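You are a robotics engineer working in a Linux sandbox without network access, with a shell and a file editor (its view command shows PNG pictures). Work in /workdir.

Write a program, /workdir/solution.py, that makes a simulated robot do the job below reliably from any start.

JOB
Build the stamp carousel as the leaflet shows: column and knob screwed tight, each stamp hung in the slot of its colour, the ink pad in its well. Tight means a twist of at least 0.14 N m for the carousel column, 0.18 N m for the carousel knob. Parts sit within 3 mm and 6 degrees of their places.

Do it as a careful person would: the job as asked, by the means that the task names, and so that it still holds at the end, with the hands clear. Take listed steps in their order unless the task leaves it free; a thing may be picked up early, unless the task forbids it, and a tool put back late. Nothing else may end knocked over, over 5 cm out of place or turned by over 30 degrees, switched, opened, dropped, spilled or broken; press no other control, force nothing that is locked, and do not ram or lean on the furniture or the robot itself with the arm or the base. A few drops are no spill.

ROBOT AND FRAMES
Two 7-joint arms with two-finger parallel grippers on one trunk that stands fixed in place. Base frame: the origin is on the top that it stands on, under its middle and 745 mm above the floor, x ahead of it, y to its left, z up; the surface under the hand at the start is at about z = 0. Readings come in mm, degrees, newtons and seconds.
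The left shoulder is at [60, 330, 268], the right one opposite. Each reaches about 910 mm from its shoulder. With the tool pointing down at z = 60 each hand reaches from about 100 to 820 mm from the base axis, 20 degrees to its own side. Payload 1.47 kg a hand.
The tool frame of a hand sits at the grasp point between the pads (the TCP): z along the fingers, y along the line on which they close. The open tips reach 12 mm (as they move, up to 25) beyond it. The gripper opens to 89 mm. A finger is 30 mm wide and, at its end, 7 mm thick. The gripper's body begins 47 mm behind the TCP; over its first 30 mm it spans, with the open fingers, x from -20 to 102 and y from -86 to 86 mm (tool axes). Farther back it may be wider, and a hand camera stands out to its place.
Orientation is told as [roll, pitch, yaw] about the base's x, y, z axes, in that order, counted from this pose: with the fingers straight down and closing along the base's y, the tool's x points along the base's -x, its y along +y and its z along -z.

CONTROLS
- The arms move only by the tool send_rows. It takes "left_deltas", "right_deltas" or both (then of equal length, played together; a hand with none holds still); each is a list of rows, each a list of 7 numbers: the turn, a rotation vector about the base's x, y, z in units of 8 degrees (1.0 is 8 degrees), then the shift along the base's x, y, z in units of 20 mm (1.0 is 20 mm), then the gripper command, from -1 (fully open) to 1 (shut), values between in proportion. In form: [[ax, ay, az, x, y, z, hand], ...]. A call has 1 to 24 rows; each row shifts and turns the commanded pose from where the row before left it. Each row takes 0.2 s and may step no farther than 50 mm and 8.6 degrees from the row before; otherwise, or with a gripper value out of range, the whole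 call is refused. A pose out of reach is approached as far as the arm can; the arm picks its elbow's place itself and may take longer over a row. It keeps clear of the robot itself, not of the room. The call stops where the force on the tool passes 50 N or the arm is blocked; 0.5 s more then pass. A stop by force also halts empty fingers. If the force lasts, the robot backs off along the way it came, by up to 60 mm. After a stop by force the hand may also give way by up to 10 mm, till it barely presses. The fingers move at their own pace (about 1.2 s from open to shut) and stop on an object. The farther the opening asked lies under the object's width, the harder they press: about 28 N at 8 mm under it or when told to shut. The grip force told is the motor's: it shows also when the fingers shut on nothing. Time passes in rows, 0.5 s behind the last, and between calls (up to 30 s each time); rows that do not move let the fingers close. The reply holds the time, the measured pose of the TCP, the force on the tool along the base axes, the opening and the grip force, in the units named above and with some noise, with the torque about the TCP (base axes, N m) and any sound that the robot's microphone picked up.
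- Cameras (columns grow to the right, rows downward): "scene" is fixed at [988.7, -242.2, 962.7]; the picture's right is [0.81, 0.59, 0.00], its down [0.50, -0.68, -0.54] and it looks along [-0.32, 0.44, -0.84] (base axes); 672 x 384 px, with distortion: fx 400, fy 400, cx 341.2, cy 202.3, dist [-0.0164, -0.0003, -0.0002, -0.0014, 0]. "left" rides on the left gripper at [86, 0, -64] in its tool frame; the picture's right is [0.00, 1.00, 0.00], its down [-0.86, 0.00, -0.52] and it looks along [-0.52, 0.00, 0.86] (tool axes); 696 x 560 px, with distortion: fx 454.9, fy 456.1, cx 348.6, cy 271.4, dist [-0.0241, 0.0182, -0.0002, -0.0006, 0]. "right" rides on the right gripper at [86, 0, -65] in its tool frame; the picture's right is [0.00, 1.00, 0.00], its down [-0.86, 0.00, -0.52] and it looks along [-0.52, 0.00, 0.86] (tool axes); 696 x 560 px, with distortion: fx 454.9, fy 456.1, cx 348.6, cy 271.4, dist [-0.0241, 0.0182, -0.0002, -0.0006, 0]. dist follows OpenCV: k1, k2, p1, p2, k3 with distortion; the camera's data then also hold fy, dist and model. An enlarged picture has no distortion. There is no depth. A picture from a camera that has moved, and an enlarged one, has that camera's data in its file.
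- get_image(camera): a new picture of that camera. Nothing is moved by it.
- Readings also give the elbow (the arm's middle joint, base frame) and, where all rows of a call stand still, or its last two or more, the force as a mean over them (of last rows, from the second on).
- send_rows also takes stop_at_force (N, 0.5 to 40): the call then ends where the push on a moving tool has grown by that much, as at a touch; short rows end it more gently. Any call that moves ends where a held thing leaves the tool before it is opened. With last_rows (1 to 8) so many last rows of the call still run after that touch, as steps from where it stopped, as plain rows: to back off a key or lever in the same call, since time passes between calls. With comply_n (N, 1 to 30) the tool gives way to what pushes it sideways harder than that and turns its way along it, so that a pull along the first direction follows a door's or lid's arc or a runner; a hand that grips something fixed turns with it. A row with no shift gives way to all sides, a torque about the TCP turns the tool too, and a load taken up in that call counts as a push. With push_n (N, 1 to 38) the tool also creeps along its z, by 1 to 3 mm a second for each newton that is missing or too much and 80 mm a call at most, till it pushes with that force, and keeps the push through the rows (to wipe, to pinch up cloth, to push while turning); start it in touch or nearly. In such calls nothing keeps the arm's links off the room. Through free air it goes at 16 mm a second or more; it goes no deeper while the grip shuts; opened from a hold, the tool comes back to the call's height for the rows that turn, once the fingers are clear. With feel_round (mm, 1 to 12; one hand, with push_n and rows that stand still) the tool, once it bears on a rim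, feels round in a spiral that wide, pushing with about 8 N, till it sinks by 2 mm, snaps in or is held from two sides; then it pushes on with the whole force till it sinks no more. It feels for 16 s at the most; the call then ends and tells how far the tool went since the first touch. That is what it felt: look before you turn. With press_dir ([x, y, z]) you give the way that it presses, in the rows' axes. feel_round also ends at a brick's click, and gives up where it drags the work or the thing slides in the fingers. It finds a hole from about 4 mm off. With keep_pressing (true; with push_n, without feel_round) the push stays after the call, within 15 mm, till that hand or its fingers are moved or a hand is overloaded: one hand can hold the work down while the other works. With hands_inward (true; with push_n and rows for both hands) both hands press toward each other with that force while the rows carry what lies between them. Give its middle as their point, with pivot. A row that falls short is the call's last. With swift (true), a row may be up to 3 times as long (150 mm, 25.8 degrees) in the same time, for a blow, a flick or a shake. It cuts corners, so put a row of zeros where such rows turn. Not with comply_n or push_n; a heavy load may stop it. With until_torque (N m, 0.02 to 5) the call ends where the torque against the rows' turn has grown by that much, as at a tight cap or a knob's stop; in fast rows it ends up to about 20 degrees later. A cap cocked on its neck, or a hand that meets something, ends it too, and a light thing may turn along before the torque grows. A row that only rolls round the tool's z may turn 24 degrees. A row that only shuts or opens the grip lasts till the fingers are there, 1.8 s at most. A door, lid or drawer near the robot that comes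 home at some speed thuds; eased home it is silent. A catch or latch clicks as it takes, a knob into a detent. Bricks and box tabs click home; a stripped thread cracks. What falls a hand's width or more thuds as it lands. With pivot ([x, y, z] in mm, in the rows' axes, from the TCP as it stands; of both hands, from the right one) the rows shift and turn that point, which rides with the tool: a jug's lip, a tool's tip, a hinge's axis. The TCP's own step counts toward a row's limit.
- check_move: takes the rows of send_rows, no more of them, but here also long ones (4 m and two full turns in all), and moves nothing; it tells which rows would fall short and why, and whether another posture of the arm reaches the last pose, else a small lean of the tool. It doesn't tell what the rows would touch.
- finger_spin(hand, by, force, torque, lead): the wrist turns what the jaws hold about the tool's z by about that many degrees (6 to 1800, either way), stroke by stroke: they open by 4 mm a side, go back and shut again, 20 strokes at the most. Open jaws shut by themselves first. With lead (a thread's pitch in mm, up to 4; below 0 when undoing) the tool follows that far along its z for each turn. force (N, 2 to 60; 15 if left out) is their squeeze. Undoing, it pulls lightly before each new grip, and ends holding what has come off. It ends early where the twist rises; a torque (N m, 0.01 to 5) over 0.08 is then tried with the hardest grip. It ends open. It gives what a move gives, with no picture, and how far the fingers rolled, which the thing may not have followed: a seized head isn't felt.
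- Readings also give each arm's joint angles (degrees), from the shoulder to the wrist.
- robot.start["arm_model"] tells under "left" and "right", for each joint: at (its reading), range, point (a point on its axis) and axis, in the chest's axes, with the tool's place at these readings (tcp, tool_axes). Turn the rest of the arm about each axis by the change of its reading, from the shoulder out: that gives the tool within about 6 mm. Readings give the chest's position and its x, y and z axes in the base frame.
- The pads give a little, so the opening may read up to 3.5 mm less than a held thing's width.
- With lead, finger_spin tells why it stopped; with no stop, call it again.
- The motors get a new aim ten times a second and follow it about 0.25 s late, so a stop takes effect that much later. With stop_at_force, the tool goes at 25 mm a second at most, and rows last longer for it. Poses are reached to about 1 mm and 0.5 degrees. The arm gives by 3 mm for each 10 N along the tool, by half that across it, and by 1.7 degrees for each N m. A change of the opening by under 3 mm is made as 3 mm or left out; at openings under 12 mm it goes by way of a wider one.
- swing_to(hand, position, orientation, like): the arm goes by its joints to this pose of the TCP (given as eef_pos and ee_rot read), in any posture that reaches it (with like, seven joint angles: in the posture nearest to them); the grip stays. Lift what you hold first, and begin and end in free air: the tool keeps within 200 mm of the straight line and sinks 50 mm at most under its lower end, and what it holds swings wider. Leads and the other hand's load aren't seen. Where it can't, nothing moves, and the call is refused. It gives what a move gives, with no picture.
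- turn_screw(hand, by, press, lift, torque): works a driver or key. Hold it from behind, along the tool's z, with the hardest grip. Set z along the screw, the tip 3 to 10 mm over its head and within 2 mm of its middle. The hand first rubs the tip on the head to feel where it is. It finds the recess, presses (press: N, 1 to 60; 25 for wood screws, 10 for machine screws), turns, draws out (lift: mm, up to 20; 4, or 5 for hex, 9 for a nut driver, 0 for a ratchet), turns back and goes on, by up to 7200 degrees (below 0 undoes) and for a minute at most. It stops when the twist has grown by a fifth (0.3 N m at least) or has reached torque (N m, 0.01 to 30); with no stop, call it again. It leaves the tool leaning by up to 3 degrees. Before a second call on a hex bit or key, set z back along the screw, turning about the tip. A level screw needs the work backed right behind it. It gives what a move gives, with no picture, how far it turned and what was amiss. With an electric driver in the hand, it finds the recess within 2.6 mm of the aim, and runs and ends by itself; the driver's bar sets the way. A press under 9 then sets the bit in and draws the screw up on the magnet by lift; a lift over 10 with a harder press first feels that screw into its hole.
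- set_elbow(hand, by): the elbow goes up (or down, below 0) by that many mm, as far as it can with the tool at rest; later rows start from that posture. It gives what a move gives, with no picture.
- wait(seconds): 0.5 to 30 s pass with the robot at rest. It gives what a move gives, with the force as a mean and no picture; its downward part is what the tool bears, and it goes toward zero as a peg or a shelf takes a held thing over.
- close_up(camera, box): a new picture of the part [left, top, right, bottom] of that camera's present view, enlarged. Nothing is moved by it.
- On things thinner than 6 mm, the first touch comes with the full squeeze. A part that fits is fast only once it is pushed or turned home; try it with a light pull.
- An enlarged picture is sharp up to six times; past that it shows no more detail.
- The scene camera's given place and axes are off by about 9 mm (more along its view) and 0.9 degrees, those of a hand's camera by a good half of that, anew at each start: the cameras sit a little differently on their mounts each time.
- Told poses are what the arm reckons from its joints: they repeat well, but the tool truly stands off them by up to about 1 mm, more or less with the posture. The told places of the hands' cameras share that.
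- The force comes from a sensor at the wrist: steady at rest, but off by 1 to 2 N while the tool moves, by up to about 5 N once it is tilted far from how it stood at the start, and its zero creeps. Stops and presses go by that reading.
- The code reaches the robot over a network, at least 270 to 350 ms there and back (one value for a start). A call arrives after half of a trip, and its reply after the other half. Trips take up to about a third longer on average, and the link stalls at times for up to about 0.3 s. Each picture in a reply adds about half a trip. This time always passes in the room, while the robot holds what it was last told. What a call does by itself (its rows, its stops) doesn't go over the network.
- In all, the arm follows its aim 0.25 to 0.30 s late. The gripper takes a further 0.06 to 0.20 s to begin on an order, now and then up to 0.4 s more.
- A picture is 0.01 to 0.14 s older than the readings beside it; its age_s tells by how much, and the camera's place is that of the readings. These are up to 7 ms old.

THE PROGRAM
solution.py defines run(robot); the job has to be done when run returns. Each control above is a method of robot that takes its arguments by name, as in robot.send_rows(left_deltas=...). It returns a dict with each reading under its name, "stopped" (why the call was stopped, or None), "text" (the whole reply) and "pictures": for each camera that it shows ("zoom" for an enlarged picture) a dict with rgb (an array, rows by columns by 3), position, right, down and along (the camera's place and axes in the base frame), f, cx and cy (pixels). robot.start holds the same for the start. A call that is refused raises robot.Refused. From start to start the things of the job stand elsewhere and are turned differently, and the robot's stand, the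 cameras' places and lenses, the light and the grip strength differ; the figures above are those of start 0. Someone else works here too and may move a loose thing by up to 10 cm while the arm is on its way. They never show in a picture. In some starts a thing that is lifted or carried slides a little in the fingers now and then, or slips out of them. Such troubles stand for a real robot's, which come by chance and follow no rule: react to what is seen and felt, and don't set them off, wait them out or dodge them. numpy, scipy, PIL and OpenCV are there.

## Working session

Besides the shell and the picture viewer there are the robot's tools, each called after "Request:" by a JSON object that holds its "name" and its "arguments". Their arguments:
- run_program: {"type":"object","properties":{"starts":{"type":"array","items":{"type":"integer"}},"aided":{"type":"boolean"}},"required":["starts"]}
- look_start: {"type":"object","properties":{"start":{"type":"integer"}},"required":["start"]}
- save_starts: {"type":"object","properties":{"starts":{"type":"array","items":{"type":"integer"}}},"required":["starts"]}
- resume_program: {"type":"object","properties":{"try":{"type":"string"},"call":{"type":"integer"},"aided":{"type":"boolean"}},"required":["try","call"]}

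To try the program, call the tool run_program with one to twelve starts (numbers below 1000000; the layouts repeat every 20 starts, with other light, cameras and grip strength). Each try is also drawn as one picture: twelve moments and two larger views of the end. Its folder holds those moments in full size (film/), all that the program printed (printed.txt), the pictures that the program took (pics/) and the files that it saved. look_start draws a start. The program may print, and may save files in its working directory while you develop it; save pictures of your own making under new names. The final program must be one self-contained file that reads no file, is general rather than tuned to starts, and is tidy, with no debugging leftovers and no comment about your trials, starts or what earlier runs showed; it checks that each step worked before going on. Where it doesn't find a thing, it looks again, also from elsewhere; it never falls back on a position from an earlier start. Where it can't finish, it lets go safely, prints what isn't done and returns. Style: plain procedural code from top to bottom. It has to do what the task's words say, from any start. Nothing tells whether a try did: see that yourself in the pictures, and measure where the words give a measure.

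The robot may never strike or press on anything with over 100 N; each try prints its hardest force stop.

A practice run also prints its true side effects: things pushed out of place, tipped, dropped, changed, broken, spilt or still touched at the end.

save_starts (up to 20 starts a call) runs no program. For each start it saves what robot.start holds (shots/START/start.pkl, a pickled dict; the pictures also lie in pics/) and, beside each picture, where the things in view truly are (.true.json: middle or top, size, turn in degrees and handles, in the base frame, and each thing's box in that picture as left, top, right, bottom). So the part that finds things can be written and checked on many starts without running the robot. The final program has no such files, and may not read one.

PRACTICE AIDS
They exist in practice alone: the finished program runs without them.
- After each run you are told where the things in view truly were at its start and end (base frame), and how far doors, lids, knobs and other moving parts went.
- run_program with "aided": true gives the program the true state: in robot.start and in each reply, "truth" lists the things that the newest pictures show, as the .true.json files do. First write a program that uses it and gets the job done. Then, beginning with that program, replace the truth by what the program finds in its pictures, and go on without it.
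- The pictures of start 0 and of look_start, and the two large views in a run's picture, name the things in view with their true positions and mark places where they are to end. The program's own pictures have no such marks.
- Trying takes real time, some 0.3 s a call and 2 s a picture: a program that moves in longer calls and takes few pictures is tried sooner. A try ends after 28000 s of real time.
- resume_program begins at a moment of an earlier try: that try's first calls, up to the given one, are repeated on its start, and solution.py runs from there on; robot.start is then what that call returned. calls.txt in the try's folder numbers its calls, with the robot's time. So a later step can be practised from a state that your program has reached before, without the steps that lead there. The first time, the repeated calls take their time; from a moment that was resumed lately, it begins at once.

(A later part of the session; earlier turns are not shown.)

```bash
cd /workdir; wc -l dev/p*.py; cat build.sh; cat ed.py
```

```text
  303 dev/p1.py
  250 dev/p2.py
  346 dev/p3.py
  145 dev/p4.py
  388 dev/p5.py
  430 dev/p6.py
  131 dev/p9.py
 1993 total
#!/bin/bash
cd /workdir
if [ "$1" = final ]; then cat dev/p[1-9].py | grep -v '#DBG' > solution.py
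else cat dev/p[1-9].py $1 dev/wrap.py > solution.py; fi
cat dev/p[1-9].py dev/wrap.py > dev/lib.py
python3 -c "import ast;ast.parse(open('/workdir/solution.py').read())"
"""helpers to edit the source parts"""
import re,glob
def rep(old,new,count=1):
    hits=[p for p in sorted(glob.glob('/workdir/dev/p[1-9].py')) if old in open(p).read()]
    assert len(hits)==1,(hits,old)
    s=open(hits[0]).read(); assert s.count(old)==count,(s.count(old),old); open(hits[0],'w').write(s.replace(old,new))
def fun(name,new):
    """replace a whole function (new may be empty or hold several)"""
    for p in sorted(glob.glob('/workdir/dev/p[1-9].py')):
        s=open(p).read(); m=re.search(r'^def %s\(.*?(?=^\S|\Z)'%name,s,re.S|re.M)
        if m:
            m=re.search(r'^def %s\(.*?\n(?:(?:[ \t].*)?\n)*'%name,s if s.endswith('\n') else s+'\n',re.M)
            body=m.group(0); tail=body[len(body.rstrip('\n')):]
            open(p,'w').write(s[:m.start()]+(new.strip('\n')+tail if new.strip() else '')+s[m.end():]); return
    raise KeyError(name)
```

```bash
cd /workdir; cat dev/p6.py
```

```text
# ---------------------------------------------------------------- the parts' places

# The stack in the leaflet's order: height of each part's seat, and where it first comes to bear.
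STACK = {"column": (18.0, 23.0), "ring": (68.0, 68.0), "wheel": (76.0, 76.0),
         "sleeve": (104.0, 104.0), "dish": (121.0, 121.0), "knob": (125.0, 131.0)}
STAMPS = [f"{colour} stamp" for colour in COLOURS]
COLUMN_TOP, WELL_FLOOR = 137.0, 12.0
LEEWAYS = {"column": 6.0, "knob": 3.0, "pad": 3.5}  # less than it stands high when it bears on a rim
HANG_DEPTH, ENTRY_RADIUS, ENTRY_RISE = 33.0, 97.0, 11.0  # a stamp's foot is this far below the wheel
SLOT_SPARE = 7.0  # between hanging stamps the fingers open only this much wider than a head
THREADS = {"column": (1.25, 0.14), "knob": (1.0, 0.18)}  # pitch, and the twist that counts as tight
STROKE, LAST_TURN = 280.0, {"column": 48.0, "knob": 100.0}  # how far the wrist turns in one grip


def place_of(name):
    """The part as it is to end."""
    base = things["base"]
    if name in STAMPS:
        wheel, rot = things["wheel"], turn(UP * 45.0 * STAMPS.index(name))
        pos = wheel["pos"] + wheel["rot"] @ rot[:, 0] * HANG_RADIUS - UP * HANG_DEPTH
        return new_thing(name, pos, turn(UP * bearing(wheel["rot"] @ rot[:, 0])))
    spot = [*WELL, WELL_FLOOR] if name == "pad" else [*STUD, STACK[name][0]]
    return new_thing(name, base["pos"] + base["rot"] @ spot, base["rot"])


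def on_lips(place):
    """A stamp as it hangs askew when its head has stopped short, on the lips of its slot."""
    return moved(place, place["rot"][:, 0] * 3.0, place["rot"][:, 1] * -7.0, about=on_axis(place, HANG_DEPTH + PLATE_TOP))


def way_in(place):
    """Where a part hovers, and any other points that it passes, on the way to its place."""
    if place["kind"] == "stamp":
        entry = place["pos"] + place["rot"][:, 0] * (ENTRY_RADIUS - HANG_RADIUS) + UP * ENTRY_RISE
        return [entry + UP * 55.0, entry, place["pos"], place["pos"] + UP * LIFT]
    top = {"column": STUD_TOP, "pad": BASE_TOP}.get(place["name"], COLUMN_TOP)
    return [flat(place["pos"]) + UP * (top + 22.0), place["pos"]]


def placing_rots(held, place):
    """The tool's orientations in which the held part stands as its place needs."""
    up, yaw = held["rot"][:, 2], bearing(place["rot"][:, 0])
    if held["kind"] in ("wheel", "pad"):
        yaw -= bearing(levelled(up, 0.0) @ held["rot"][:, 0])
    step = {"wheel": 360, "pad": 180, "stamp": 180}.get(held["kind"], 20)
    return [levelled(up, yaw + more) for more in range(0, 360, step)]


def plan_placing(held, place, maps):
    """The easiest orientation of the tool for putting the held part in its place, with its cost."""
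    return min(((rot, pose_cost("left", [point - rot @ held["pos"] for point in way_in(place)], rot,
                                min(held["hold"][2] + SPARE, FULL_OPENING), maps))
                for rot in placing_rots(held, place)), key=by_score)


def obstacles_for(name):
    """The obstacles on a part's way in, without those that it is made to pass closely."""
    close = [] if name == "pad" else ["wheel", *STAMPS] if name in STAMPS else STACK
    return obstacles(without=[name, "base", *(other for other in state["placed"] if other in close)])


def plan_fetch(thing, most_cost):
    """A grasp with which the left hand can put the part straight into its place, if there is one."""
    leans = (0, -12, 12, -20, 20, -30, 30)
    if tilt_of(thing) > 25.0:  # a lying sleeve is too short to be stood up on the table
        leans = (-45, 45, -55, 55, -38, 38) if thing["kind"] == "sleeve" else ()
    place, maps, best, placing = place_of(thing["name"]), obstacles_for(thing["name"]), (None, most_cost), {}
    for grasp in grasps(thing, ["left"], HOLDS[thing["kind"]][:1], leans):
        cost, key = grasp["cost"] + 0.08 * abs(abs(grasp["lean"]) - abs(leans[0])), grasp["lean"]
        if cost < best[1]:
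            if key not in placing or thing["kind"] in ("wheel", "pad", "sleeve"):
                placing[key] = plan_placing(grasp["held"], place, maps)[1]
            best = min(best, (grasp, cost + placing[key]), key=by_score)
    return best[0]


def fetch(name):
    """Gets the part into the left hand, first bringing it nearer or standing it up if need be."""
    relays = 0
    for _ in range(10):
        thing = locate(name)
        direct = plan_fetch(thing, IMPOSSIBLE if relays else 8.0)
        grasp = direct or plan_relay(thing)
        if not grasp:
            grasp = direct = plan_fetch(thing, IMPOSSIBLE)
        if not grasp:
            distrust(thing)
            raise Trouble(f"the hands cannot get at the {name}")
        note("plan", name, "direct" if direct else "relay", grasp["hand"], grasp["hold"], grasp["lean"], grasp["cost"], grasp["pos"], yaw_and_lean(grasp["rot"]))  #DBG
        grasp = approach(grasp)
        if grasp:
            grip(grasp)
            shift(grasp["hand"], UP * 30.0, 10.0)
            held_thing()
            shift(grasp["hand"], UP * (LIFT - 30.0))
            held_thing()
            if direct:
                return
            relays += 1
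            if relays > 2:
                state["bad spots"].append(thing["pos"])
            set_down()
    raise Trouble(f"the {name} could not be brought into the left hand")


# ---------------------------------------------------------------- putting parts in place

def built(but=None):
    return [things[name] for name in state["placed"] if name != but]


def check_base(view, blockers):
    base, match = fit_flat(things["base"], [view], (4, 2, 1), 4.0, blockers=blockers)
    note("base", base, match, base["pos"] - things["base"]["pos"])  #DBG
    if match < 0.4:
        state["doubtful"].add("base")
        raise Trouble("the base is not where it was")
    accept(base)


def check_column(view, blockers):
    """Measures where the column stands; where it is hidden, the base tells that."""
    column, match = fit(things["column"], [view], (2, 1, 0.5), (2, 2, 0.1), (0.1, 0.1, 3), blockers=blockers)
    note("column", column, match, column["pos"] - place_of("column")["pos"])  #DBG
    if match > 0.55:
        accept(moved(things["base"], flat(column["pos"] - place_of("column")["pos"])))
    else:
        check_base(look("left"), [things["column"], *blockers])


def refit_wheel(wheel, view, blockers):
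    """Measures how the wheel is turned and tilted, as it is free to do both."""
    return fit(wheel, [view], (4, 2, 0.8), (0.5, 0.5, 0.1), (0.7, 0.7, 4), blockers=blockers)


def find_slots():
    """Looks at the wheel on its column, and tells by the colours how it is turned."""
    seat = place_of("wheel")
    for roll in (0.0, 110.0, -110.0):
        view = look_from("left", *viewpoint("left", seat["pos"], roll, 190.0))
        turned = [moved(seat, turned=UP * yaw, about=seat["pos"]) for yaw in range(0, 360, 5)]
        wheel, match = refit_wheel(max(turned, key=lambda wheel: colour_match(wheel, view)), view, built("wheel"))
        note("slots", wheel, match, colour_match(wheel, view), against_truth(wheel))  #DBG
        if match > 0.55 and colour_match(wheel, view) > 0.2:
            turn_wheel_to(bearing(wheel["rot"][:, 0]))
            accept(wheel)
            return
    state["doubtful"].add("base")
    raise Trouble("the wheel is not where it was")


def sight_place(name):
    """Measures the held part and its place, in one picture if it can show both; returns the place."""
    thing = held_thing()
    if name in STAMPS:
        view = look("left", (middle_of(thing) + on_axis(place_of(name), HANG_DEPTH)) / 2, 68.0)
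    else:
        view = look("left", middle_of(thing) - UP * 12.0 * (name in STACK), size_of(thing) + 20.0)
    measure_held(view, built())
    if name in STAMPS:
        wheel, match = refit_wheel(things["wheel"], view, [held_thing(), *built("wheel")])
        note("wheel", wheel, match, against_truth(wheel))  #DBG
        if match > 0.6:
            accept(wheel)
    elif name in ("column", "pad"):
        check_base(look("left"), [held_thing(), *built()])
    elif name != "wheel":  # the wheel hides all that is under it
        check_column(view, [held_thing(), *built("column")])
    return place_of(name)


def hover_with(name):
    """Brings the held part over the start of its way in, measuring again until it is true to it."""
    place = place_of(name)
    for attempt in range(4):
        if not attempt or tilt_of(held_thing()) > 6.0:
            rot, cost = plan_placing(state["held"], place, obstacles_for(name))
            if cost >= IMPOSSIBLE:
                raise Trouble(f"the way to the {name}'s place is not free")
            travel("left", way_in(place)[0] - rot @ state["held"]["pos"], rot)
        place = sight_place(name)
        if tilt_of(held_thing()) > 6.0:
            continue
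        here, here_rot = tool_pose("left")
        rot = levelled(state["held"]["rot"][:, 2], yaw_and_lean(here_rot)[0])
        if state["held"]["kind"] in ("wheel", "pad", "stamp"):
            rot = min(placing_rots(state["held"], place), key=lambda option: np.linalg.norm(option - here_rot))
        pos = way_in(place)[0] - rot @ state["held"]["pos"]
        move("left", pos, rot, 6.0)
        if np.linalg.norm(flat(pos - here)) < 3.0 and np.linalg.norm(turn_vector(rot @ here_rot.T)) < 3.5:
            state["tried"].add(name)
            return place
    raise Trouble(f"the {name} does not line up with its place")


def lower_into_place(name):
    """Lowers the held part onto its seat, feeling for the hole, and lets go once it bears there."""
    hover_with(name)
    seat, gap, in_hole = WELL_FLOOR if name == "pad" else STACK[name][1], np.inf, False
    for _ in range(4):
        touched = feel_along("left", UP * (seat - 6.0 - held_thing()["pos"][2]), enough=8.5)
        last_gap, gap = gap, held_thing()["pos"][2] - seat
        note("lowered", touched, gap, reading("left", "wrist_force"), against_truth(held_thing()))  #DBG
        if not in_hole and gap > last_gap - 2.5:  # it has only crept in the fingers
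            break
        if gap < LEEWAYS.get(name, 7.0) + 1.5 * in_hole:
            if touched or reading("left", "wrist_force")[2] > 3.0:
                return let_go(12.0)
            break
        in_hole = bool(stand_still("left", 4, push_n=8, feel_round=3, press_dir=[0, 0, -1])["stopped"])
    if name == "wheel" or not touched:
        state["doubtful"].add("base")
    raise Trouble(f"the {name} does not come to bear on its seat")


def turn_wheel_to(yaw):
    """Takes note that the wheel, with the stamps on it, now stands at this yaw."""
    hub, angle = things["wheel"]["pos"], yaw - bearing(things["wheel"]["rot"][:, 0])
    for name in ("wheel", *state["placed"].intersection(STAMPS)):
        things[name] = moved(things[name], turned=UP * angle, about=hub)


def straighten_wheel():
    """Turns the wheel back to the leaflet's position, by the held stamp in its slot."""
    stamp, hub = held_thing(), things["wheel"]["pos"]
    yaw = bearing(on_axis(stamp, 25.0) - hub) - 45.0 * STAMPS.index(stamp["name"])
    astray = wrap(bearing(things["base"]["rot"][:, 0]) - yaw)
    if 1.5 < abs(astray) < 25.0:
        turn_about("left", hub, astray)
    turn_wheel_to(bearing(on_axis(held_thing(), 25.0) - hub) - 45.0 * STAMPS.index(stamp["name"]))


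def slide_home(name):
    """Slides the held stamp along its slot until its neck is felt at the end, and a little way back."""
    place, free = place_of(name), reading("left", "wrist_force")
    outward = place["rot"][:, 0]
    short = feel_along("left", flat(place["pos"] - held_thing()["pos"]), force=5.0, step=3.0, enough=3.0)
    if short > 3.0:
        raise Trouble(f"the {name} does not go into its slot")
    for _ in range(4):
        note("slid", short, (held_thing()["pos"] - place["pos"]) @ outward, (reading("left", "wrist_force") - free) @ outward, against_truth(held_thing()))  #DBG
        if (reading("left", "wrist_force") - free) @ outward > 1.0:
            break
        shift("left", -outward * 1.4)
    shift("left", outward * 2.2)


def lower_stamp(name):
    """Lowers the held stamp in its slot until it hangs by its head, and lets go."""
    straighten_wheel()
    touched = feel_along("left", UP * (place_of(name)["pos"][2] - 1.0 - held_thing()["pos"][2]), force=3.0, enough=4.0)
    note("hung", touched, held_thing(), place_of(name), reading("left", "wrist_force"))  #DBG
    let_go(SLOT_SPARE)


def hang(name):
    """Takes the held stamp down beside the wheel, and hangs it in its slot."""
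    place = hover_with(name)
    if feel_along("left", way_in(place)[1] - held_thing()["pos"], force=5.0, step=5.0) > 2.0:
        raise Trouble(f"something is in the {name}'s way")
    slide_home(name)
    lower_stamp(name)


def rehang(name):
    """Feels for a stamp that may ride on its slot's lips, and hangs it anew; tells whether it was there."""
    stamp, hold, maps = on_lips(place_of(name)), HOLDS["stamp"][0], obstacles_for(name)
    pos, rot = min((grasp_pose(dict(stamp, rot=place_of(name)["rot"]), hold, sign * stamp["rot"][:, 1], 0.0)
                    for sign in (1, -1)), key=lambda pose: pose_cost("left", pose[:1], pose[1], 30.0, maps))
    pos = pos + flat(on_axis(stamp, 48.0) - stamp["pos"])
    state["jaws"]["left"] = hold[2] + SLOT_SPARE
    travel("left", pos + UP * HOVER, rot)
    if close_in("left", pos, rot) > 3.0 or abs(set_jaws("left", 0.0) - hold[2]) > 4.0:
        set_jaws("left", hold[2] + SLOT_SPARE)
        shift("left", UP * HOVER)
        return False
    state["held"] = as_held(moved(place_of(name), flat(pos - place_of(name)["pos"])), "left", hold, *tool_pose("left"))
    things.pop(name, None)
    shift("left", UP * 5.0, 2.5)
    slide_home(name)
    lower_stamp(name)
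    return True


def leave_slot():
    """Takes a held stamp whose foot is under the wheel back out along its slot."""
    stamp, hub = held_thing(), things["wheel"]["pos"]
    out = flat(stamp["pos"] - hub)
    if stamp["pos"][2] < hub[2] and np.linalg.norm(out) < ENTRY_RADIUS:
        shift("left", UP * (hub[2] - HANG_DEPTH + ENTRY_RISE - stamp["pos"][2]), 4.0)
        shift("left", unit(out) * ENTRY_RADIUS - out, 5.0)


def seen_in_place(name, view):
    """Whether the view shows the part in its place; a threaded one may still stand high."""
    place, blockers = place_of(name), built(name)
    heights = sorted(set(STACK[name])) if name in THREADS else [place["pos"][2]]
    starts = [moved(place, UP * (height - place["pos"][2])) for height in heights] + [on_lips(place)] * (name in STAMPS)
    thing, match = max((fit(start, [view], (3.5, 1.5, 0.6), 2, (2, 2, 4), blockers=blockers) for start in starts),
                       key=by_score)
    miss = np.hypot(np.linalg.norm(flat(thing["pos"] - place["pos"])),
                    thing["pos"][2] - np.clip(thing["pos"][2], heights[0], heights[-1]))
    note("in place?", thing, match, colour_match(thing, view), miss, thing["pos"] - place["pos"], against_truth(thing))  #DBG
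    if match < 0.45 or colour_match(thing, view) < 0.25 or miss > 2.8 or tilt_of(thing) > 5.0:
        return False
    accept(thing if name in ("wheel", *STAMPS) else dict(place, pos=np.append(place["pos"][:2], thing["pos"][2])))
    return True


def is_in_place(name, hovering):
    """Looks at the part's place, from where the hand hovers and, failing that, from other sides."""
    place = place_of(name)
    point, half = middle_of(place), size_of(place) + 14.0
    if hovering and seen_in_place(name, look("left", point, half)):
        return True
    for roll in (0.0, 100.0, -100.0):
        pos, yaw = viewpoint("left", point, roll, 230.0 - point[2])
        travel("left", pos, tool_rot(yaw))
        if seen_in_place(name, look("left", point, half)):
            return True
    return False


# ---------------------------------------------------------------- screwing

def twist_about(point):
    """The moment on the left tool about the plumb line through a point (N m)."""
    lever = (tool_pose("left")[0] - point) / 1000.0
    return (reading("left", "moment") + np.cross(lever, reading("left", "wrist_force")))[2]


def roll(angle, **options):
    count = 1 + int(abs(angle) / 22.0)
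    step = -tool_pose("left")[1][:, 2] * angle / count
    return send("left", [(step, np.zeros(3))] * count, **options)


def reach_round(name, pos, rot, width):
    state["jaws"]["left"] = width + SPARE
    travel("left", pos - rot[:, 2] * HOVER, rot)
    if close_in("left", pos, rot, 60.0) > 3.0:
        raise Trouble(f"the fingers do not get round the {name}")


def pinch(name, width):
    if abs(set_jaws("left", max(width - 10.0, 0.0)) - width) > 4.0:
        raise Trouble(f"the {name} is not between the fingers")


def run_in(name, angle):
    """Turns a threaded part down, stroke by stroke, by this angle or until it is snug; returns how far."""
    width, turned = HOLDS[name][0][2], 0.0
    pos = grasp_pose(place_of(name), HOLDS[name][0], heading(0.0), 0.0)[0]
    rot = tool_rot(bearing(pos - SHOULDER["left"]) - 180.0 + STROKE / 2)
    if np.linalg.norm(tool_pose("left")[0] - pos) > 5.0:
        reach_round(name, pos, rot, width)
    while turned < angle - 10.0:
        pinch(name, width)
        snug = roll(-min(angle - turned, STROKE), until_torque=0.15)["stopped"]
        set_jaws("left", width + 10.0)
        turned += yaw_sweep("left", pos, rot)
        note("stroke", turned, snug, tool_pose("left")[0] - pos, reading("left", "joint angles"), truth_of(name))  #DBG
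        roll(yaw_sweep("left", pos, rot))
        if snug:
            move("left", pos, rot)
            break
    return turned


def reach_for_foot(width):
    """Brings the fingers round the column's foot, leaning so that the hand passes the shaft."""
    shift("left", UP * LIFT)
    point, maps = on_axis(place_of("column"), 18.0), obstacles(without=["base", "column"])
    rots = [turn(UP * yaw) @ tool_rot(0.0, (0.0, 30.0, 0.0)) for yaw in range(0, 360, 15)]
    rot = min(rots, key=lambda rot: max(
        pose_cost("left", [point - option[:, 2] * back for back in (14.0, 14.0 + HOVER)], option, width + SPARE, maps)
        for option in (rot, turn(-UP * LAST_TURN["column"]) @ rot)))
    reach_round("column", point - rot[:, 2] * 14.0, rot, width)


def tighten(name):
    """Grips a part where it is widest and twists it in small steps; returns the twist reached."""
    axis, width = place_of(name)["pos"], 2 * max(tube[3] for tube in TUBES[name])
    if name == "column":
        reach_for_foot(width)
    stand_still("left", 3)
    rest, twists, reached = twist_about(axis), [0.0], 0.0
    pinch(name, width)
    while reached < THREADS[name][1] + 0.06 and len(twists) <= LAST_TURN[name] / 4.0:
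        turn_about("left", axis, -4.0)
        twists.append(twist_about(axis) - rest)
        reached = max(reached, np.mean(twists[-2:]))
    set_jaws("left", width + SPARE)
    note("twists", np.array(twists) * 100, "rest", rest, twist_about(axis), truth_of(name))  #DBG
    shift("left", -tool_pose("left")[1][:, 2] * HOVER)
    return reached


def stands_high_by(name):
    """How far a threaded part stands over its seat, felt with the shut fingertips on its top."""
    top = on_axis(place_of(name), TUBES[name][-1][1] + tip_length(0.0))
    state["jaws"]["left"] = 0.0
    travel("left", top + UP * 25.0, tool_rot(bearing(top - SHOULDER["left"]) - 180.0))
    set_jaws("left", 0.0)
    touched = feel_along("left", top - UP * 4.0 - tool_pose("left")[0], force=3.0, enough=6.5)
    height = tool_pose("left")[0][2] - top[2]
    note("top", name, touched, height, truth_of(name))  #DBG
    shift("left", UP * LIFT)
    if not touched:
        state["doubtful"].add("base")
        raise Trouble(f"the {name} is not felt in its place")
    return height


def screw_tight(name):
    """Runs a threaded part in, to just short of its thread's end, and tightens it."""
    (seat, start), (pitch, need) = STACK[name], THREADS[name]
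    to_go, twist = 360.0 * (start - seat) / pitch - 25.0, 0.0
    for _ in range(8):
        to_go -= run_in(name, max(to_go, STROKE) if twist < need / 2 else 0.0)
        twist = tighten(name)
        if twist > need + 0.01:
            break
    if twist < need:
        raise Trouble(f"the {name} does not get tight")
    if stands_high_by(name) > 2.5:
        raise Trouble(f"the {name} is not screwed down")
    things[name] = place_of(name)
```

```bash
cd /workdir; cat dev/p9.py; cat dev/wrap.py
```

```text
# ---------------------------------------------------------------- the job

def recover(keep=None):
    """After a trouble: gets the hand clear, and sets down what it holds, unless that is to be kept."""
    held = state["held"]
    if held:
        set_jaws(held["hand"], 0.0)
        if reading(held["hand"], "opening") < held["hold"][2] - 5.0:
            fallen = in_room(held, *tool_pose(held["hand"]))
            things[held["name"]] = new_thing(held["name"], fallen["pos"] - UP * lowest(fallen), fallen["rot"])
            state["doubtful"].add(held["name"])
            state["held"] = held = None
        elif held["kind"] == "stamp":
            leave_slot()
    for hand in state["at work"]:
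        if not held and reading(hand, "opening") > 5.0:
            set_jaws(hand, max(reading(hand, "opening") + 8.0, state["jaws"][hand]))
        pos, rot = tool_pose(hand)
        heights = [height for height in range(0, 160, 10) if posture(hand, pos + UP * height, rot)]
        shift(hand, UP * min(max(heights, default=0.0), max(240.0 - pos[2], 0.0)), 12.0)
    if held and (held["name"] != keep or held["tries"] != 1 or "base" in state["doubtful"]):
        set_down()


def put_in_place(name):
    """Fetches a part, puts it in its place and checks that it is there."""
    if not state["held"]:
        if name in state["tried"] and (
                is_in_place(name, False) or name in STAMPS and rehang(name) and is_in_place(name, True)):
            return
        state["tried"].discard(name)
        state["placed"].discard(name)
        fetch(name)
    state["held"]["tries"] += 1
    (hang if name in STAMPS else lower_into_place)(name)
    if not is_in_place(name, True):
        state["doubtful"].add(name)
        raise Trouble(f"the {name} is not seen in its place")


def do_step(name):
    """Does one step of the leaflet."""
    if state["troubled"]:
        recover(keep=name)
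    locate("base")
    if name in STAMPS and (state["troubled"] or "wheel" in state["doubtful"]):
        find_slots()
    put_in_place(name)
    state["placed"].add(name)
    if name in THREADS:
        screw_tight(name)


def succeeds(attempts, action, *arguments):
    """Tries an action until it goes through without a trouble; tells whether it did."""
    for _ in range(attempts):
        try:
            action(*arguments)
            state["troubled"] = False
            return True
        except Trouble as trouble:
            note("TROUBLE", trouble)  #DBG
            print(*arguments, trouble, sep=": ")
            state["troubled"] = True
    return False


def ease_of(name):
    """Stamps that stand upright and near come first, as that clears room for the others; the pad comes last."""
    thing = things.get(name)
    ease = np.linalg.norm(thing["pos"] - SHOULDER["left"]) + 10.0 * tilt_of(thing) if thing else np.inf
    return name == "pad", ease


def inspect():
    """Looks at the carousel from three sides; a stamp or pad that is not seen in place is not done."""
    if state["troubled"]:
        recover()
    locate("base")
    find_slots()
    unseen = state["placed"] - set(STACK)
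    for roll in (0.0, 120.0, -120.0):
        if unseen:
            view = look_from("left", *viewpoint("left", place_of("wheel")["pos"], roll, 190.0))
            unseen = {name for name in unseen if not seen_in_place(name, view)}
    state["placed"] -= unseen


def build():
    """Goes through the leaflet's steps in their order; what fails after the stack is tried again later."""
    for name in STACK:
        if not succeeds(8, do_step, name):
            state["placed"].discard(name)
            return
    state["doubtful"].add("wheel")  # tightening the knob may have turned it
    for names in (STAMPS, *3 * [[*STAMPS, "pad"]]):
        if any([succeeds(4, do_step, name) for name in sorted(set(names) - state["placed"], key=ease_of)]):
            succeeds(2, inspect)


def withdraw():
    """Sets down whatever is still held, and takes the hands clear."""
    try:
        if state["troubled"]:
            recover()
    except Trouble:
        if state["held"]:
            feel_along(state["held"]["hand"], -UP * lowest(held_thing()))
            let_go()
    for hand in list(state["at work"]):
        park(hand)


def begin(robot):
    things.clear()
    state.update({
        "robot": robot, "readings": robot.start, "gain": {}, "held": None, "troubled": False,
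        "jaws": dict.fromkeys(SHOULDER, FULL_OPENING), "mount": {hand: np.zeros(6) for hand in SHOULDER},
        "ground": np.zeros((*GRID.shape[:2], 4), np.float32), "at work": set(SHOULDER),
        "placed": set(), "tried": set(), "doubtful": set(), "refuted": {}, "failed": {}, "bad spots": []})


def run(robot):
    begin(robot)
    if succeeds(2, survey):
        build()
    succeeds(3, withdraw)
    missing = [name for name in (*STACK, *STAMPS, "pad") if name not in state["placed"]]
    print(f"Not done: {', '.join(missing)}." if missing else "The carousel is built.")

# ---- development wrapper
import time as _time, pickle as _pickle, traceback as _tb, base64 as _b64
_out = [None]
def _fmt(a):
    if isinstance(a, (float, np.floating)): return '%.2f' % a
    if isinstance(a, np.ndarray): return '[' + ' '.join('%.1f' % x for x in a.ravel()) + ']'
    if isinstance(a, (list, tuple)): return '[' + ' '.join(_fmt(x) for x in a) + ']'
    if isinstance(a, dict) and 'kind' in a: return '<%s %s t%.1f>%.0f y%.1f>' % (a['name'], _fmt(a['pos']), tilt_of(a), bearing(a['rot'][:, 2]), bearing(a['rot'][:, 0]))
    return str(a)
def note(*a):
    s = '%d %.0fs ' % (state.get('ncall', 0), state['readings']['time'] if 'readings' in state else 0) + ' '.join(_fmt(x) for x in a)
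    if _out[0]: _out[0].write(s + '\n')
    elif state.get('verbose'): print(s)
_order = order
_SKIP = ('robot', 'readings', 'log', 'snaps', 'truth', 'ground', 'grounds')
def restore():
    import zlib; a, b, g = _pickle.loads(zlib.decompress(_b64.b64decode(SNAP))); state.update(a); things.clear(); things.update(b)
    state['ground'] = np.dstack([cv2.resize(x.astype(np.float32), GRID.shape[1::-1], interpolation=cv2.INTER_NEAREST) for x in g])
def order(name, **k):
    state['snaps'].setdefault(state['ncall'], _pickle.dumps(({a: b for a, b in state.items() if a not in _SKIP}, things)))
    r = _order(name, **k); state['ncall'] = state.get('ncall', 0) + 1
    rd = state['readings']
    state['log'].append((name, k, {a: b for a, b in rd.items() if a not in ('pictures', 'truth')}, r.get('truth'),
                         {c: {a: b for a, b in p.items() if a != 'rgb'} for c, p in r.get('pictures', {}).items()}))
    if r.get('truth'): state['truth'].update({t['name']: t for t in r['truth']})
    ex = [l for l in r['text'].split('\n') if not l.startswith(('left_', 'right_', 'chest', 'time', 'left joints', 'right joints', 'taken', 'stops so', 'hardest')) and 'times; it has' not in l]
    if ex: note('   >>', name, ' | '.join(ex)[:600])
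    return r
def truth(n): return next(t for k, t in state['truth'].items() if n in k)
_run = run
def run(robot):
    _out[0] = open('out.txt', 'w', buffering=1); t = _time.time(); c = _time.process_time()
    state['log'] = []; state['ncall'] = 0; state['snaps'] = {}; state['truth'] = {x['name']: x for x in robot.start.get('truth') or []}
    try:
        if 'main' in globals(): begin(robot); main()
        else: _run(robot)
    except Exception:
        note('CRASH', _tb.format_exc()); print(_tb.format_exc()[-300:])
    note('real', _time.time() - t, 'cpu', _time.process_time() - c)
    state['snaps'].setdefault(state['ncall'], _pickle.dumps(({a: b for a, b in state.items() if a not in _SKIP}, things)))
    _pickle.dump({'snaps': state['snaps'], 'log': state['log'], 'mount': state.get('mount'), 'gain': state.get('gain'), 'things': things, 'ground': state.get('ground')}, open('log.pkl', 'wb'))
_TN = {'base': 'carousel base', 'pad': 'pad tin'}
def truth_of(n):
    k = _TN.get(n) or (n.split()[0] + ' office' if 'stamp' in n else n)
    t = next((t for a, t in state.get('truth', {}).items() if k in a), None)
    return '' if t is None else 'T%s y%s t%s' % (t['centre'], t['yaw'], t['tilt'])
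def against_truth(th):
    n = th['name']; k = _TN.get(n) or (n.split()[0] + ' office' if 'stamp' in n else n)
    t = next((t for a, t in state.get('truth', {}).items() if k in a), None)
    if t is None: return ''
    return 'E%s t%s y%s' % (_fmt(on_axis(th, t['size'][2] / 2) - t['centre']), t['tilt'], t['yaw'])
```

```bash
cd /workdir; cat dev/p1.py
```

```text
"""Builds the stamp carousel as its leaflet shows.

The left hand assembles; the right hand passes it the parts that lie beyond its reach.
Every part is found by matching a model of its shape to the hand cameras' pictures, is
measured again in the fingers, and is checked in its place before the next step begins.
Lengths are in mm, angles in degrees, and poses in the robot's base frame.
"""
import functools

import cv2
import numpy as np
from scipy.spatial.transform import Rotation

# ---------------------------------------------------------------- the parts

# Round parts as stacked tubes (from height, to height, inner radius, outer radius).
TUBES = {
    "column": [(0, 49.6, 0, 10.8), (49.6, 102.6, 0, 5.8), (102.6, 118.6, 0, 2.8)],
    "ring": [(0, 8, 6.3, 15)],
    "wheel": [(6, 28, 6.3, 12)],
    "sleeve": [(0, 16, 6.3, 10)],
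    "dish": [(0, 14, 25.8, 28.9), (0, 4, 3.35, 25.8)],
    "knob": [(0, 20, 3, 6.6), (20, 31.2, 0, 13.7)],
    "stamp": [(0, 3, 0, 13), (3, 13.3, 0, 13.9), (13.3, 38, 0, 4.5), (38, 58.6, 0, 11)],
}
COLOURS = ["yellow", "green", "teal", "blue", "purple", "pink", "red", "orange"]  # round the wheel
BASE_HALF, BASE_TOP = np.array([130.0, 85.0]), 18.0
STUD, STUD_TOP = np.array([-45.0, 0.0]), 32.0
WELL, WELL_HALF = np.array([85.0, -20.0]), np.array([26.1, 39.1])
PAD_HALF, TIN_HALF, LABEL_HALF = np.array([25.5, 38.5]), np.array([25.0, 38.0]), np.array([18.0, 30.0])
LID_RIM, PAD_TOP = 13.5, 20.0
WHEEL_RADIUS, PLATE_TOP, HANG_RADIUS = 75.0, 6.0, 58.0
BOARD_TOP = 8.0
LEAFLET_HALF, LEAFLET_DEPTH, LEAFLET_TOP = 210.0, 193.0, (-150.0, 260.0)  # it stands as a wedge

# ---------------------------------------------------------------- the robot

UP = np.array([0.0, 0.0, 1.0])
TOOL_DOWN = np.diag([-1.0, 1.0, -1.0])
FULL_OPENING = 89.0
SHOULDER = {"left": np.array([60.0, 330.0, 268.0]), "right": np.array([60.0, -330.0, 268.0])}
ROLL_SIGN = {"left": 1.0, "right": -1.0}
UPPER_ARM, FOREARM, WRIST_OFFSET, WRIST_TO_TCP = 297.7, 351.2, 76.0, 246.5

state = {}  # the robot, its newest readings, the cameras' corrections and the jaws' commands
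things = {}  # name -> what is known of that thing: kind, pos, rot


class Trouble(Exception):
    """A step did not go as meant; it is looked at again and repeated."""


# ---------------------------------------------------------------- geometry

def unit(v):
    return v / (np.linalg.norm(v, axis=-1, keepdims=True) + 1e-12)


def flat(v):
    return np.array([v[0], v[1], 0.0])


def turn(vector):
    return cv2.Rodrigues(np.radians(np.array(vector, float)))[0]


def turn_vector(rot):
    return Rotation.from_matrix(rot).as_rotvec(degrees=True)


def heading(angle):
    return np.array([np.cos(np.radians(angle)), np.sin(np.radians(angle)), 0.0])


def bearing(v):
    return np.degrees(np.arctan2(v[1], v[0]))


def wrap(angle):
    return (angle + 180.0) % 360.0 - 180.0


def angle_between(a, b):
    return np.degrees(np.arctan2(np.linalg.norm(np.cross(a, b)), a @ b))


def swing(a, b):
    """The rotation vector of the shortest turn from direction a to direction b."""
    axis = np.cross(a, b)
    if np.linalg.norm(axis) < 1e-9:
        axis = np.cross(a, [0.6, 0.8, 0.0])
    return unit(axis) * angle_between(a, b)


def tool_rot(yaw, lean=(0.0, 0.0, 0.0)):
    return turn(lean) @ turn(UP * yaw) @ TOOL_DOWN


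def yaw_and_lean(rot):
    lean = swing(-UP, rot[:, 2])
    return bearing((turn(lean).T @ rot @ TOOL_DOWN)[:, 0]), lean


def new_thing(name, pos, rot):
    return {"name": name, "kind": name.split()[-1], "pos": np.array(pos, float), "rot": np.array(rot, float)}


def on_axis(thing, height):
    return thing["pos"] + thing["rot"][:, 2] * height


def moved(thing, by=(0.0, 0.0, 0.0), turned=(0.0, 0.0, 0.0), about=0.0):
    return dict(thing, pos=about + turn(turned) @ (thing["pos"] - about) + by, rot=turn(turned) @ thing["rot"])


def relative(thing, pos, rot):
    """The thing as seen from a frame, such as the tool's."""
    return dict(thing, pos=rot.T @ (thing["pos"] - pos), rot=rot.T @ thing["rot"])


def in_room(thing, pos, rot):
    return dict(thing, pos=pos + rot @ thing["pos"], rot=rot @ thing["rot"])


def tilt_of(thing):
    return angle_between(thing["rot"][:, 2], UP)


def tip_length(opening):
    """How far the fingertips stand beyond the TCP at this opening."""
    return 25.0 - 13.0 * (max(opening - 15.0, 0.0) / 74.0) ** 2.5


def rectangle(middle, half):
    return middle + half * np.array([[-1, -1], [1, -1], [1, 1], [-1, 1]])


def prism(corners, low, high):
    return np.array([[x, y, z] for z in (low, high) for x, y in corners], float)


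@functools.cache
def pieces(kind):
    """The corners of the convex pieces that make up a thing, in its own frame."""
    circle = np.array([heading(angle)[:2] for angle in range(0, 360, 15)])
    if kind == "base":
        return [prism(rectangle(0, BASE_HALF), 0, BASE_TOP), prism(STUD + 4 * circle, BASE_TOP, STUD_TOP)]
    if kind == "pad":
        return [prism(rectangle(0, PAD_HALF), 0, PAD_TOP)]
    if kind == "leaflet":
        profile = np.vstack([np.linspace(corner, LEAFLET_TOP, 30) for corner in ((0, 0), (-LEAFLET_DEPTH, 0))])
        return [np.array([[x, y, z] for x, z in profile for y in np.linspace(-LEAFLET_HALF, LEAFLET_HALF, 36)])]
    plate = [prism(WHEEL_RADIUS * circle, 0, PLATE_TOP)] if kind == "wheel" else []
    return plate + [prism(outer * circle, low, high) for low, high, _, outer in TUBES[kind]]


def corners_of(thing):
    return thing["pos"] + np.vstack(pieces(thing["kind"])) @ thing["rot"].T


def middle_of(thing):
    corners = corners_of(thing)
    return (corners.min(0) + corners.max(0)) / 2


def lowest(thing):
    return corners_of(thing)[:, 2].min()


def hand_boxes(opening):
    """The hand as boxes in the tool frame, fingers first: their middles and half sizes."""
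    tip, face = tip_length(opening), opening / 2
    finger = [(-15.5, 15.5, face, face + 7, tip - 9, tip), (-15.5, 15.5, face, face + 14, -49, tip - 9),
              (-13, 13, face, face + 30, -60, tip - 40), (-8, 8, face, face + 51, -85, tip - 55)]
    bounds = finger + [(x0, x1, -y1, -y0, z0, z1) for x0, x1, y0, y1, z0, z1 in finger]
    bounds += [(-22, 28, -52, 52, -80, -47), (-57, 40, -53, 53, -180, -80),
               (20, 109, -15, 15, -130, -66), (-48, 48, -48, 48, -292, -180)]
    bounds = np.array(bounds, float).reshape(-1, 3, 2)
    return bounds.mean(2), np.ptp(bounds, axis=2) / 2


def posture(hand, pos, rot):
    """Estimates the arm's posture at this pose, elbow up; None if it is out of reach."""
    along = rot[:, 2]
    out = unit(flat(pos - SHOULDER[hand]))
    for _ in range(5):
        out = unit(out - (out @ along) * along)
        wrist = pos - WRIST_TO_TCP * along - WRIST_OFFSET * out
        line = wrist - SHOULDER[hand]
        span = np.clip(np.linalg.norm(line), 150.0, UPPER_ARM + FOREARM - 0.1)
        rise = np.arcsin(unit(line)[2]) + np.arccos(
            (UPPER_ARM ** 2 + span ** 2 - FOREARM ** 2) / (2 * UPPER_ARM * span))
        ahead = unit(flat(line))
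        elbow = SHOULDER[hand] + UPPER_ARM * (np.cos(rise) * ahead + np.sin(rise) * UP)
        out = forearm = turn(np.cross(UP, ahead) * 12.75) @ unit(wrist - elbow)
    if span > UPPER_ARM + FOREARM - 14.0:
        return None
    return {"elbow": elbow, "wrist": wrist, "bearing": bearing(ahead),
            "stoop": 79.8 - np.degrees(rise), "bend": angle_between(forearm, along),
            "roll": np.degrees(np.arctan2(forearm @ rot[:, 1], forearm @ rot[:, 0]))}


# ---------------------------------------------------------------- moving

def order(name, **arguments):
    try:
        reply = getattr(state["robot"], name)(**arguments)
    except state["robot"].Refused as refusal:
        raise Trouble(f"the robot refused: {refusal}") from None
    if "left_eef_pos" in reply:
        state["readings"] = reply
    return reply


def reading(hand, name):
    return np.array(state["readings"][f"{hand}_{name}"], float)[()]


def tool_pose(hand):
    rot = Rotation.from_euler("xyz", reading(hand, "ee_rot"), degrees=True).as_matrix()
    return reading(hand, "eef_pos"), rot @ TOOL_DOWN


def send(hand, steps, **options):
    """Plays (turn, shift) steps, and returns the last reply; a stop ends them."""
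    grip = float(np.clip(1.0 - 2.0 * state["jaws"][hand] / FULL_OPENING, -1.0, 1.0))
    rows = [[*(np.array(t) / 8.0).tolist(), *(np.array(s) / 20.0).tolist(), grip] for t, s in steps]
    for first in range(0, len(rows), 24):
        reply = order("send_rows", **{f"{hand}_deltas": rows[first:first + 24]}, **options)
        if reply["stopped"]:
            break
    return reply


def stand_still(hand, rows, **options):
    return send(hand, [(np.zeros(3), np.zeros(3))] * rows, **options)


def shift(hand, vector, step=20.0, **options):
    count = max(1, int(np.ceil(np.linalg.norm(vector) / step)))
    return send(hand, [(np.zeros(3), np.array(vector) / count)] * count, **options)


def follow(hand, poses):
    """Takes the tool through these poses, one a row."""
    track = [tool_pose(hand), *poses]
    reply = send(hand, [(turn_vector(rot @ last_rot.T), pos - last)
                        for (last, last_rot), (pos, rot) in zip(track, track[1:])])
    (here, here_rot), (pos, rot) = tool_pose(hand), poses[-1]
    if len(poses) > 6: note("  at", hand, pos, yaw_and_lean(rot), "err", here - pos, "j", reading(hand, "joint angles"), "est", [(posture(hand, pos, rot) or {}).get(k) for k in ("stoop", "bend", "roll")])  #DBG
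    if reply["stopped"]:
        raise Trouble(reply["stopped"])
    if np.linalg.norm(here - pos) > 6.0 or np.linalg.norm(turn_vector(here_rot @ rot.T)) > 3.0:
        raise Trouble(f"the {hand} arm fell short")


def move(hand, pos, rot, step=20.0):
    """Goes straight to a pose nearby."""
    start, start_rot = tool_pose(hand)
    sweep = turn_vector(rot @ start_rot.T)
    count = 1 + int(max(np.linalg.norm(pos - start) / step, np.linalg.norm(sweep) / 6.0))
    follow(hand, [(start + share * (pos - start), turn(share * sweep) @ start_rot)
                  for share in np.linspace(0, 1, count + 1)[1:]])


def turn_about(hand, point, angle):
    """Turns the tool about the plumb line through a point."""
    pos, rot = tool_pose(hand)
    turns = [turn(UP * part) for part in np.linspace(0, angle, 2 + int(abs(angle) / 4.0))[1:]]
    follow(hand, [(point + part @ (pos - point), part @ rot) for part in turns] + 2 * [
        (point + turns[-1] @ (pos - point), turns[-1] @ rot)])


def feel_along(hand, vector, force=4.0, step=2.5, enough=0.0):
    """Moves by a vector until the tool touches something; returns how far it stopped short.

    A touch counts if it comes twice at the same place, or no more than enough before the end.
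    """
    goal, way, left = tool_pose(hand)[0] + vector, unit(vector), np.linalg.norm(vector)
    for attempt in range(5):
        stopped = shift(hand, way * left, step, stop_at_force=force)["stopped"]
        before, left = left, (goal - tool_pose(hand)[0]) @ way
        if not stopped:
            return 0.0
        if left < max(enough, 0.5) or (attempt and before - left < 1.5):
            break
    return max(left, 0.1)


def set_jaws(hand, opening):
    """Asks for this opening, and returns the one that the fingers came to."""
    state["jaws"][hand] = opening
    stand_still(hand, 1)
    return reading(hand, "opening")


def raise_elbow(hand):
    """A high elbow keeps the upper arm off the leaflet and the wrist within its range."""
    arm = posture(hand, *tool_pose(hand))
    if not arm or reading(hand, "elbow")[2] < arm["elbow"][2] - 7.0:
        order("set_elbow", hand=hand, by=120)
```

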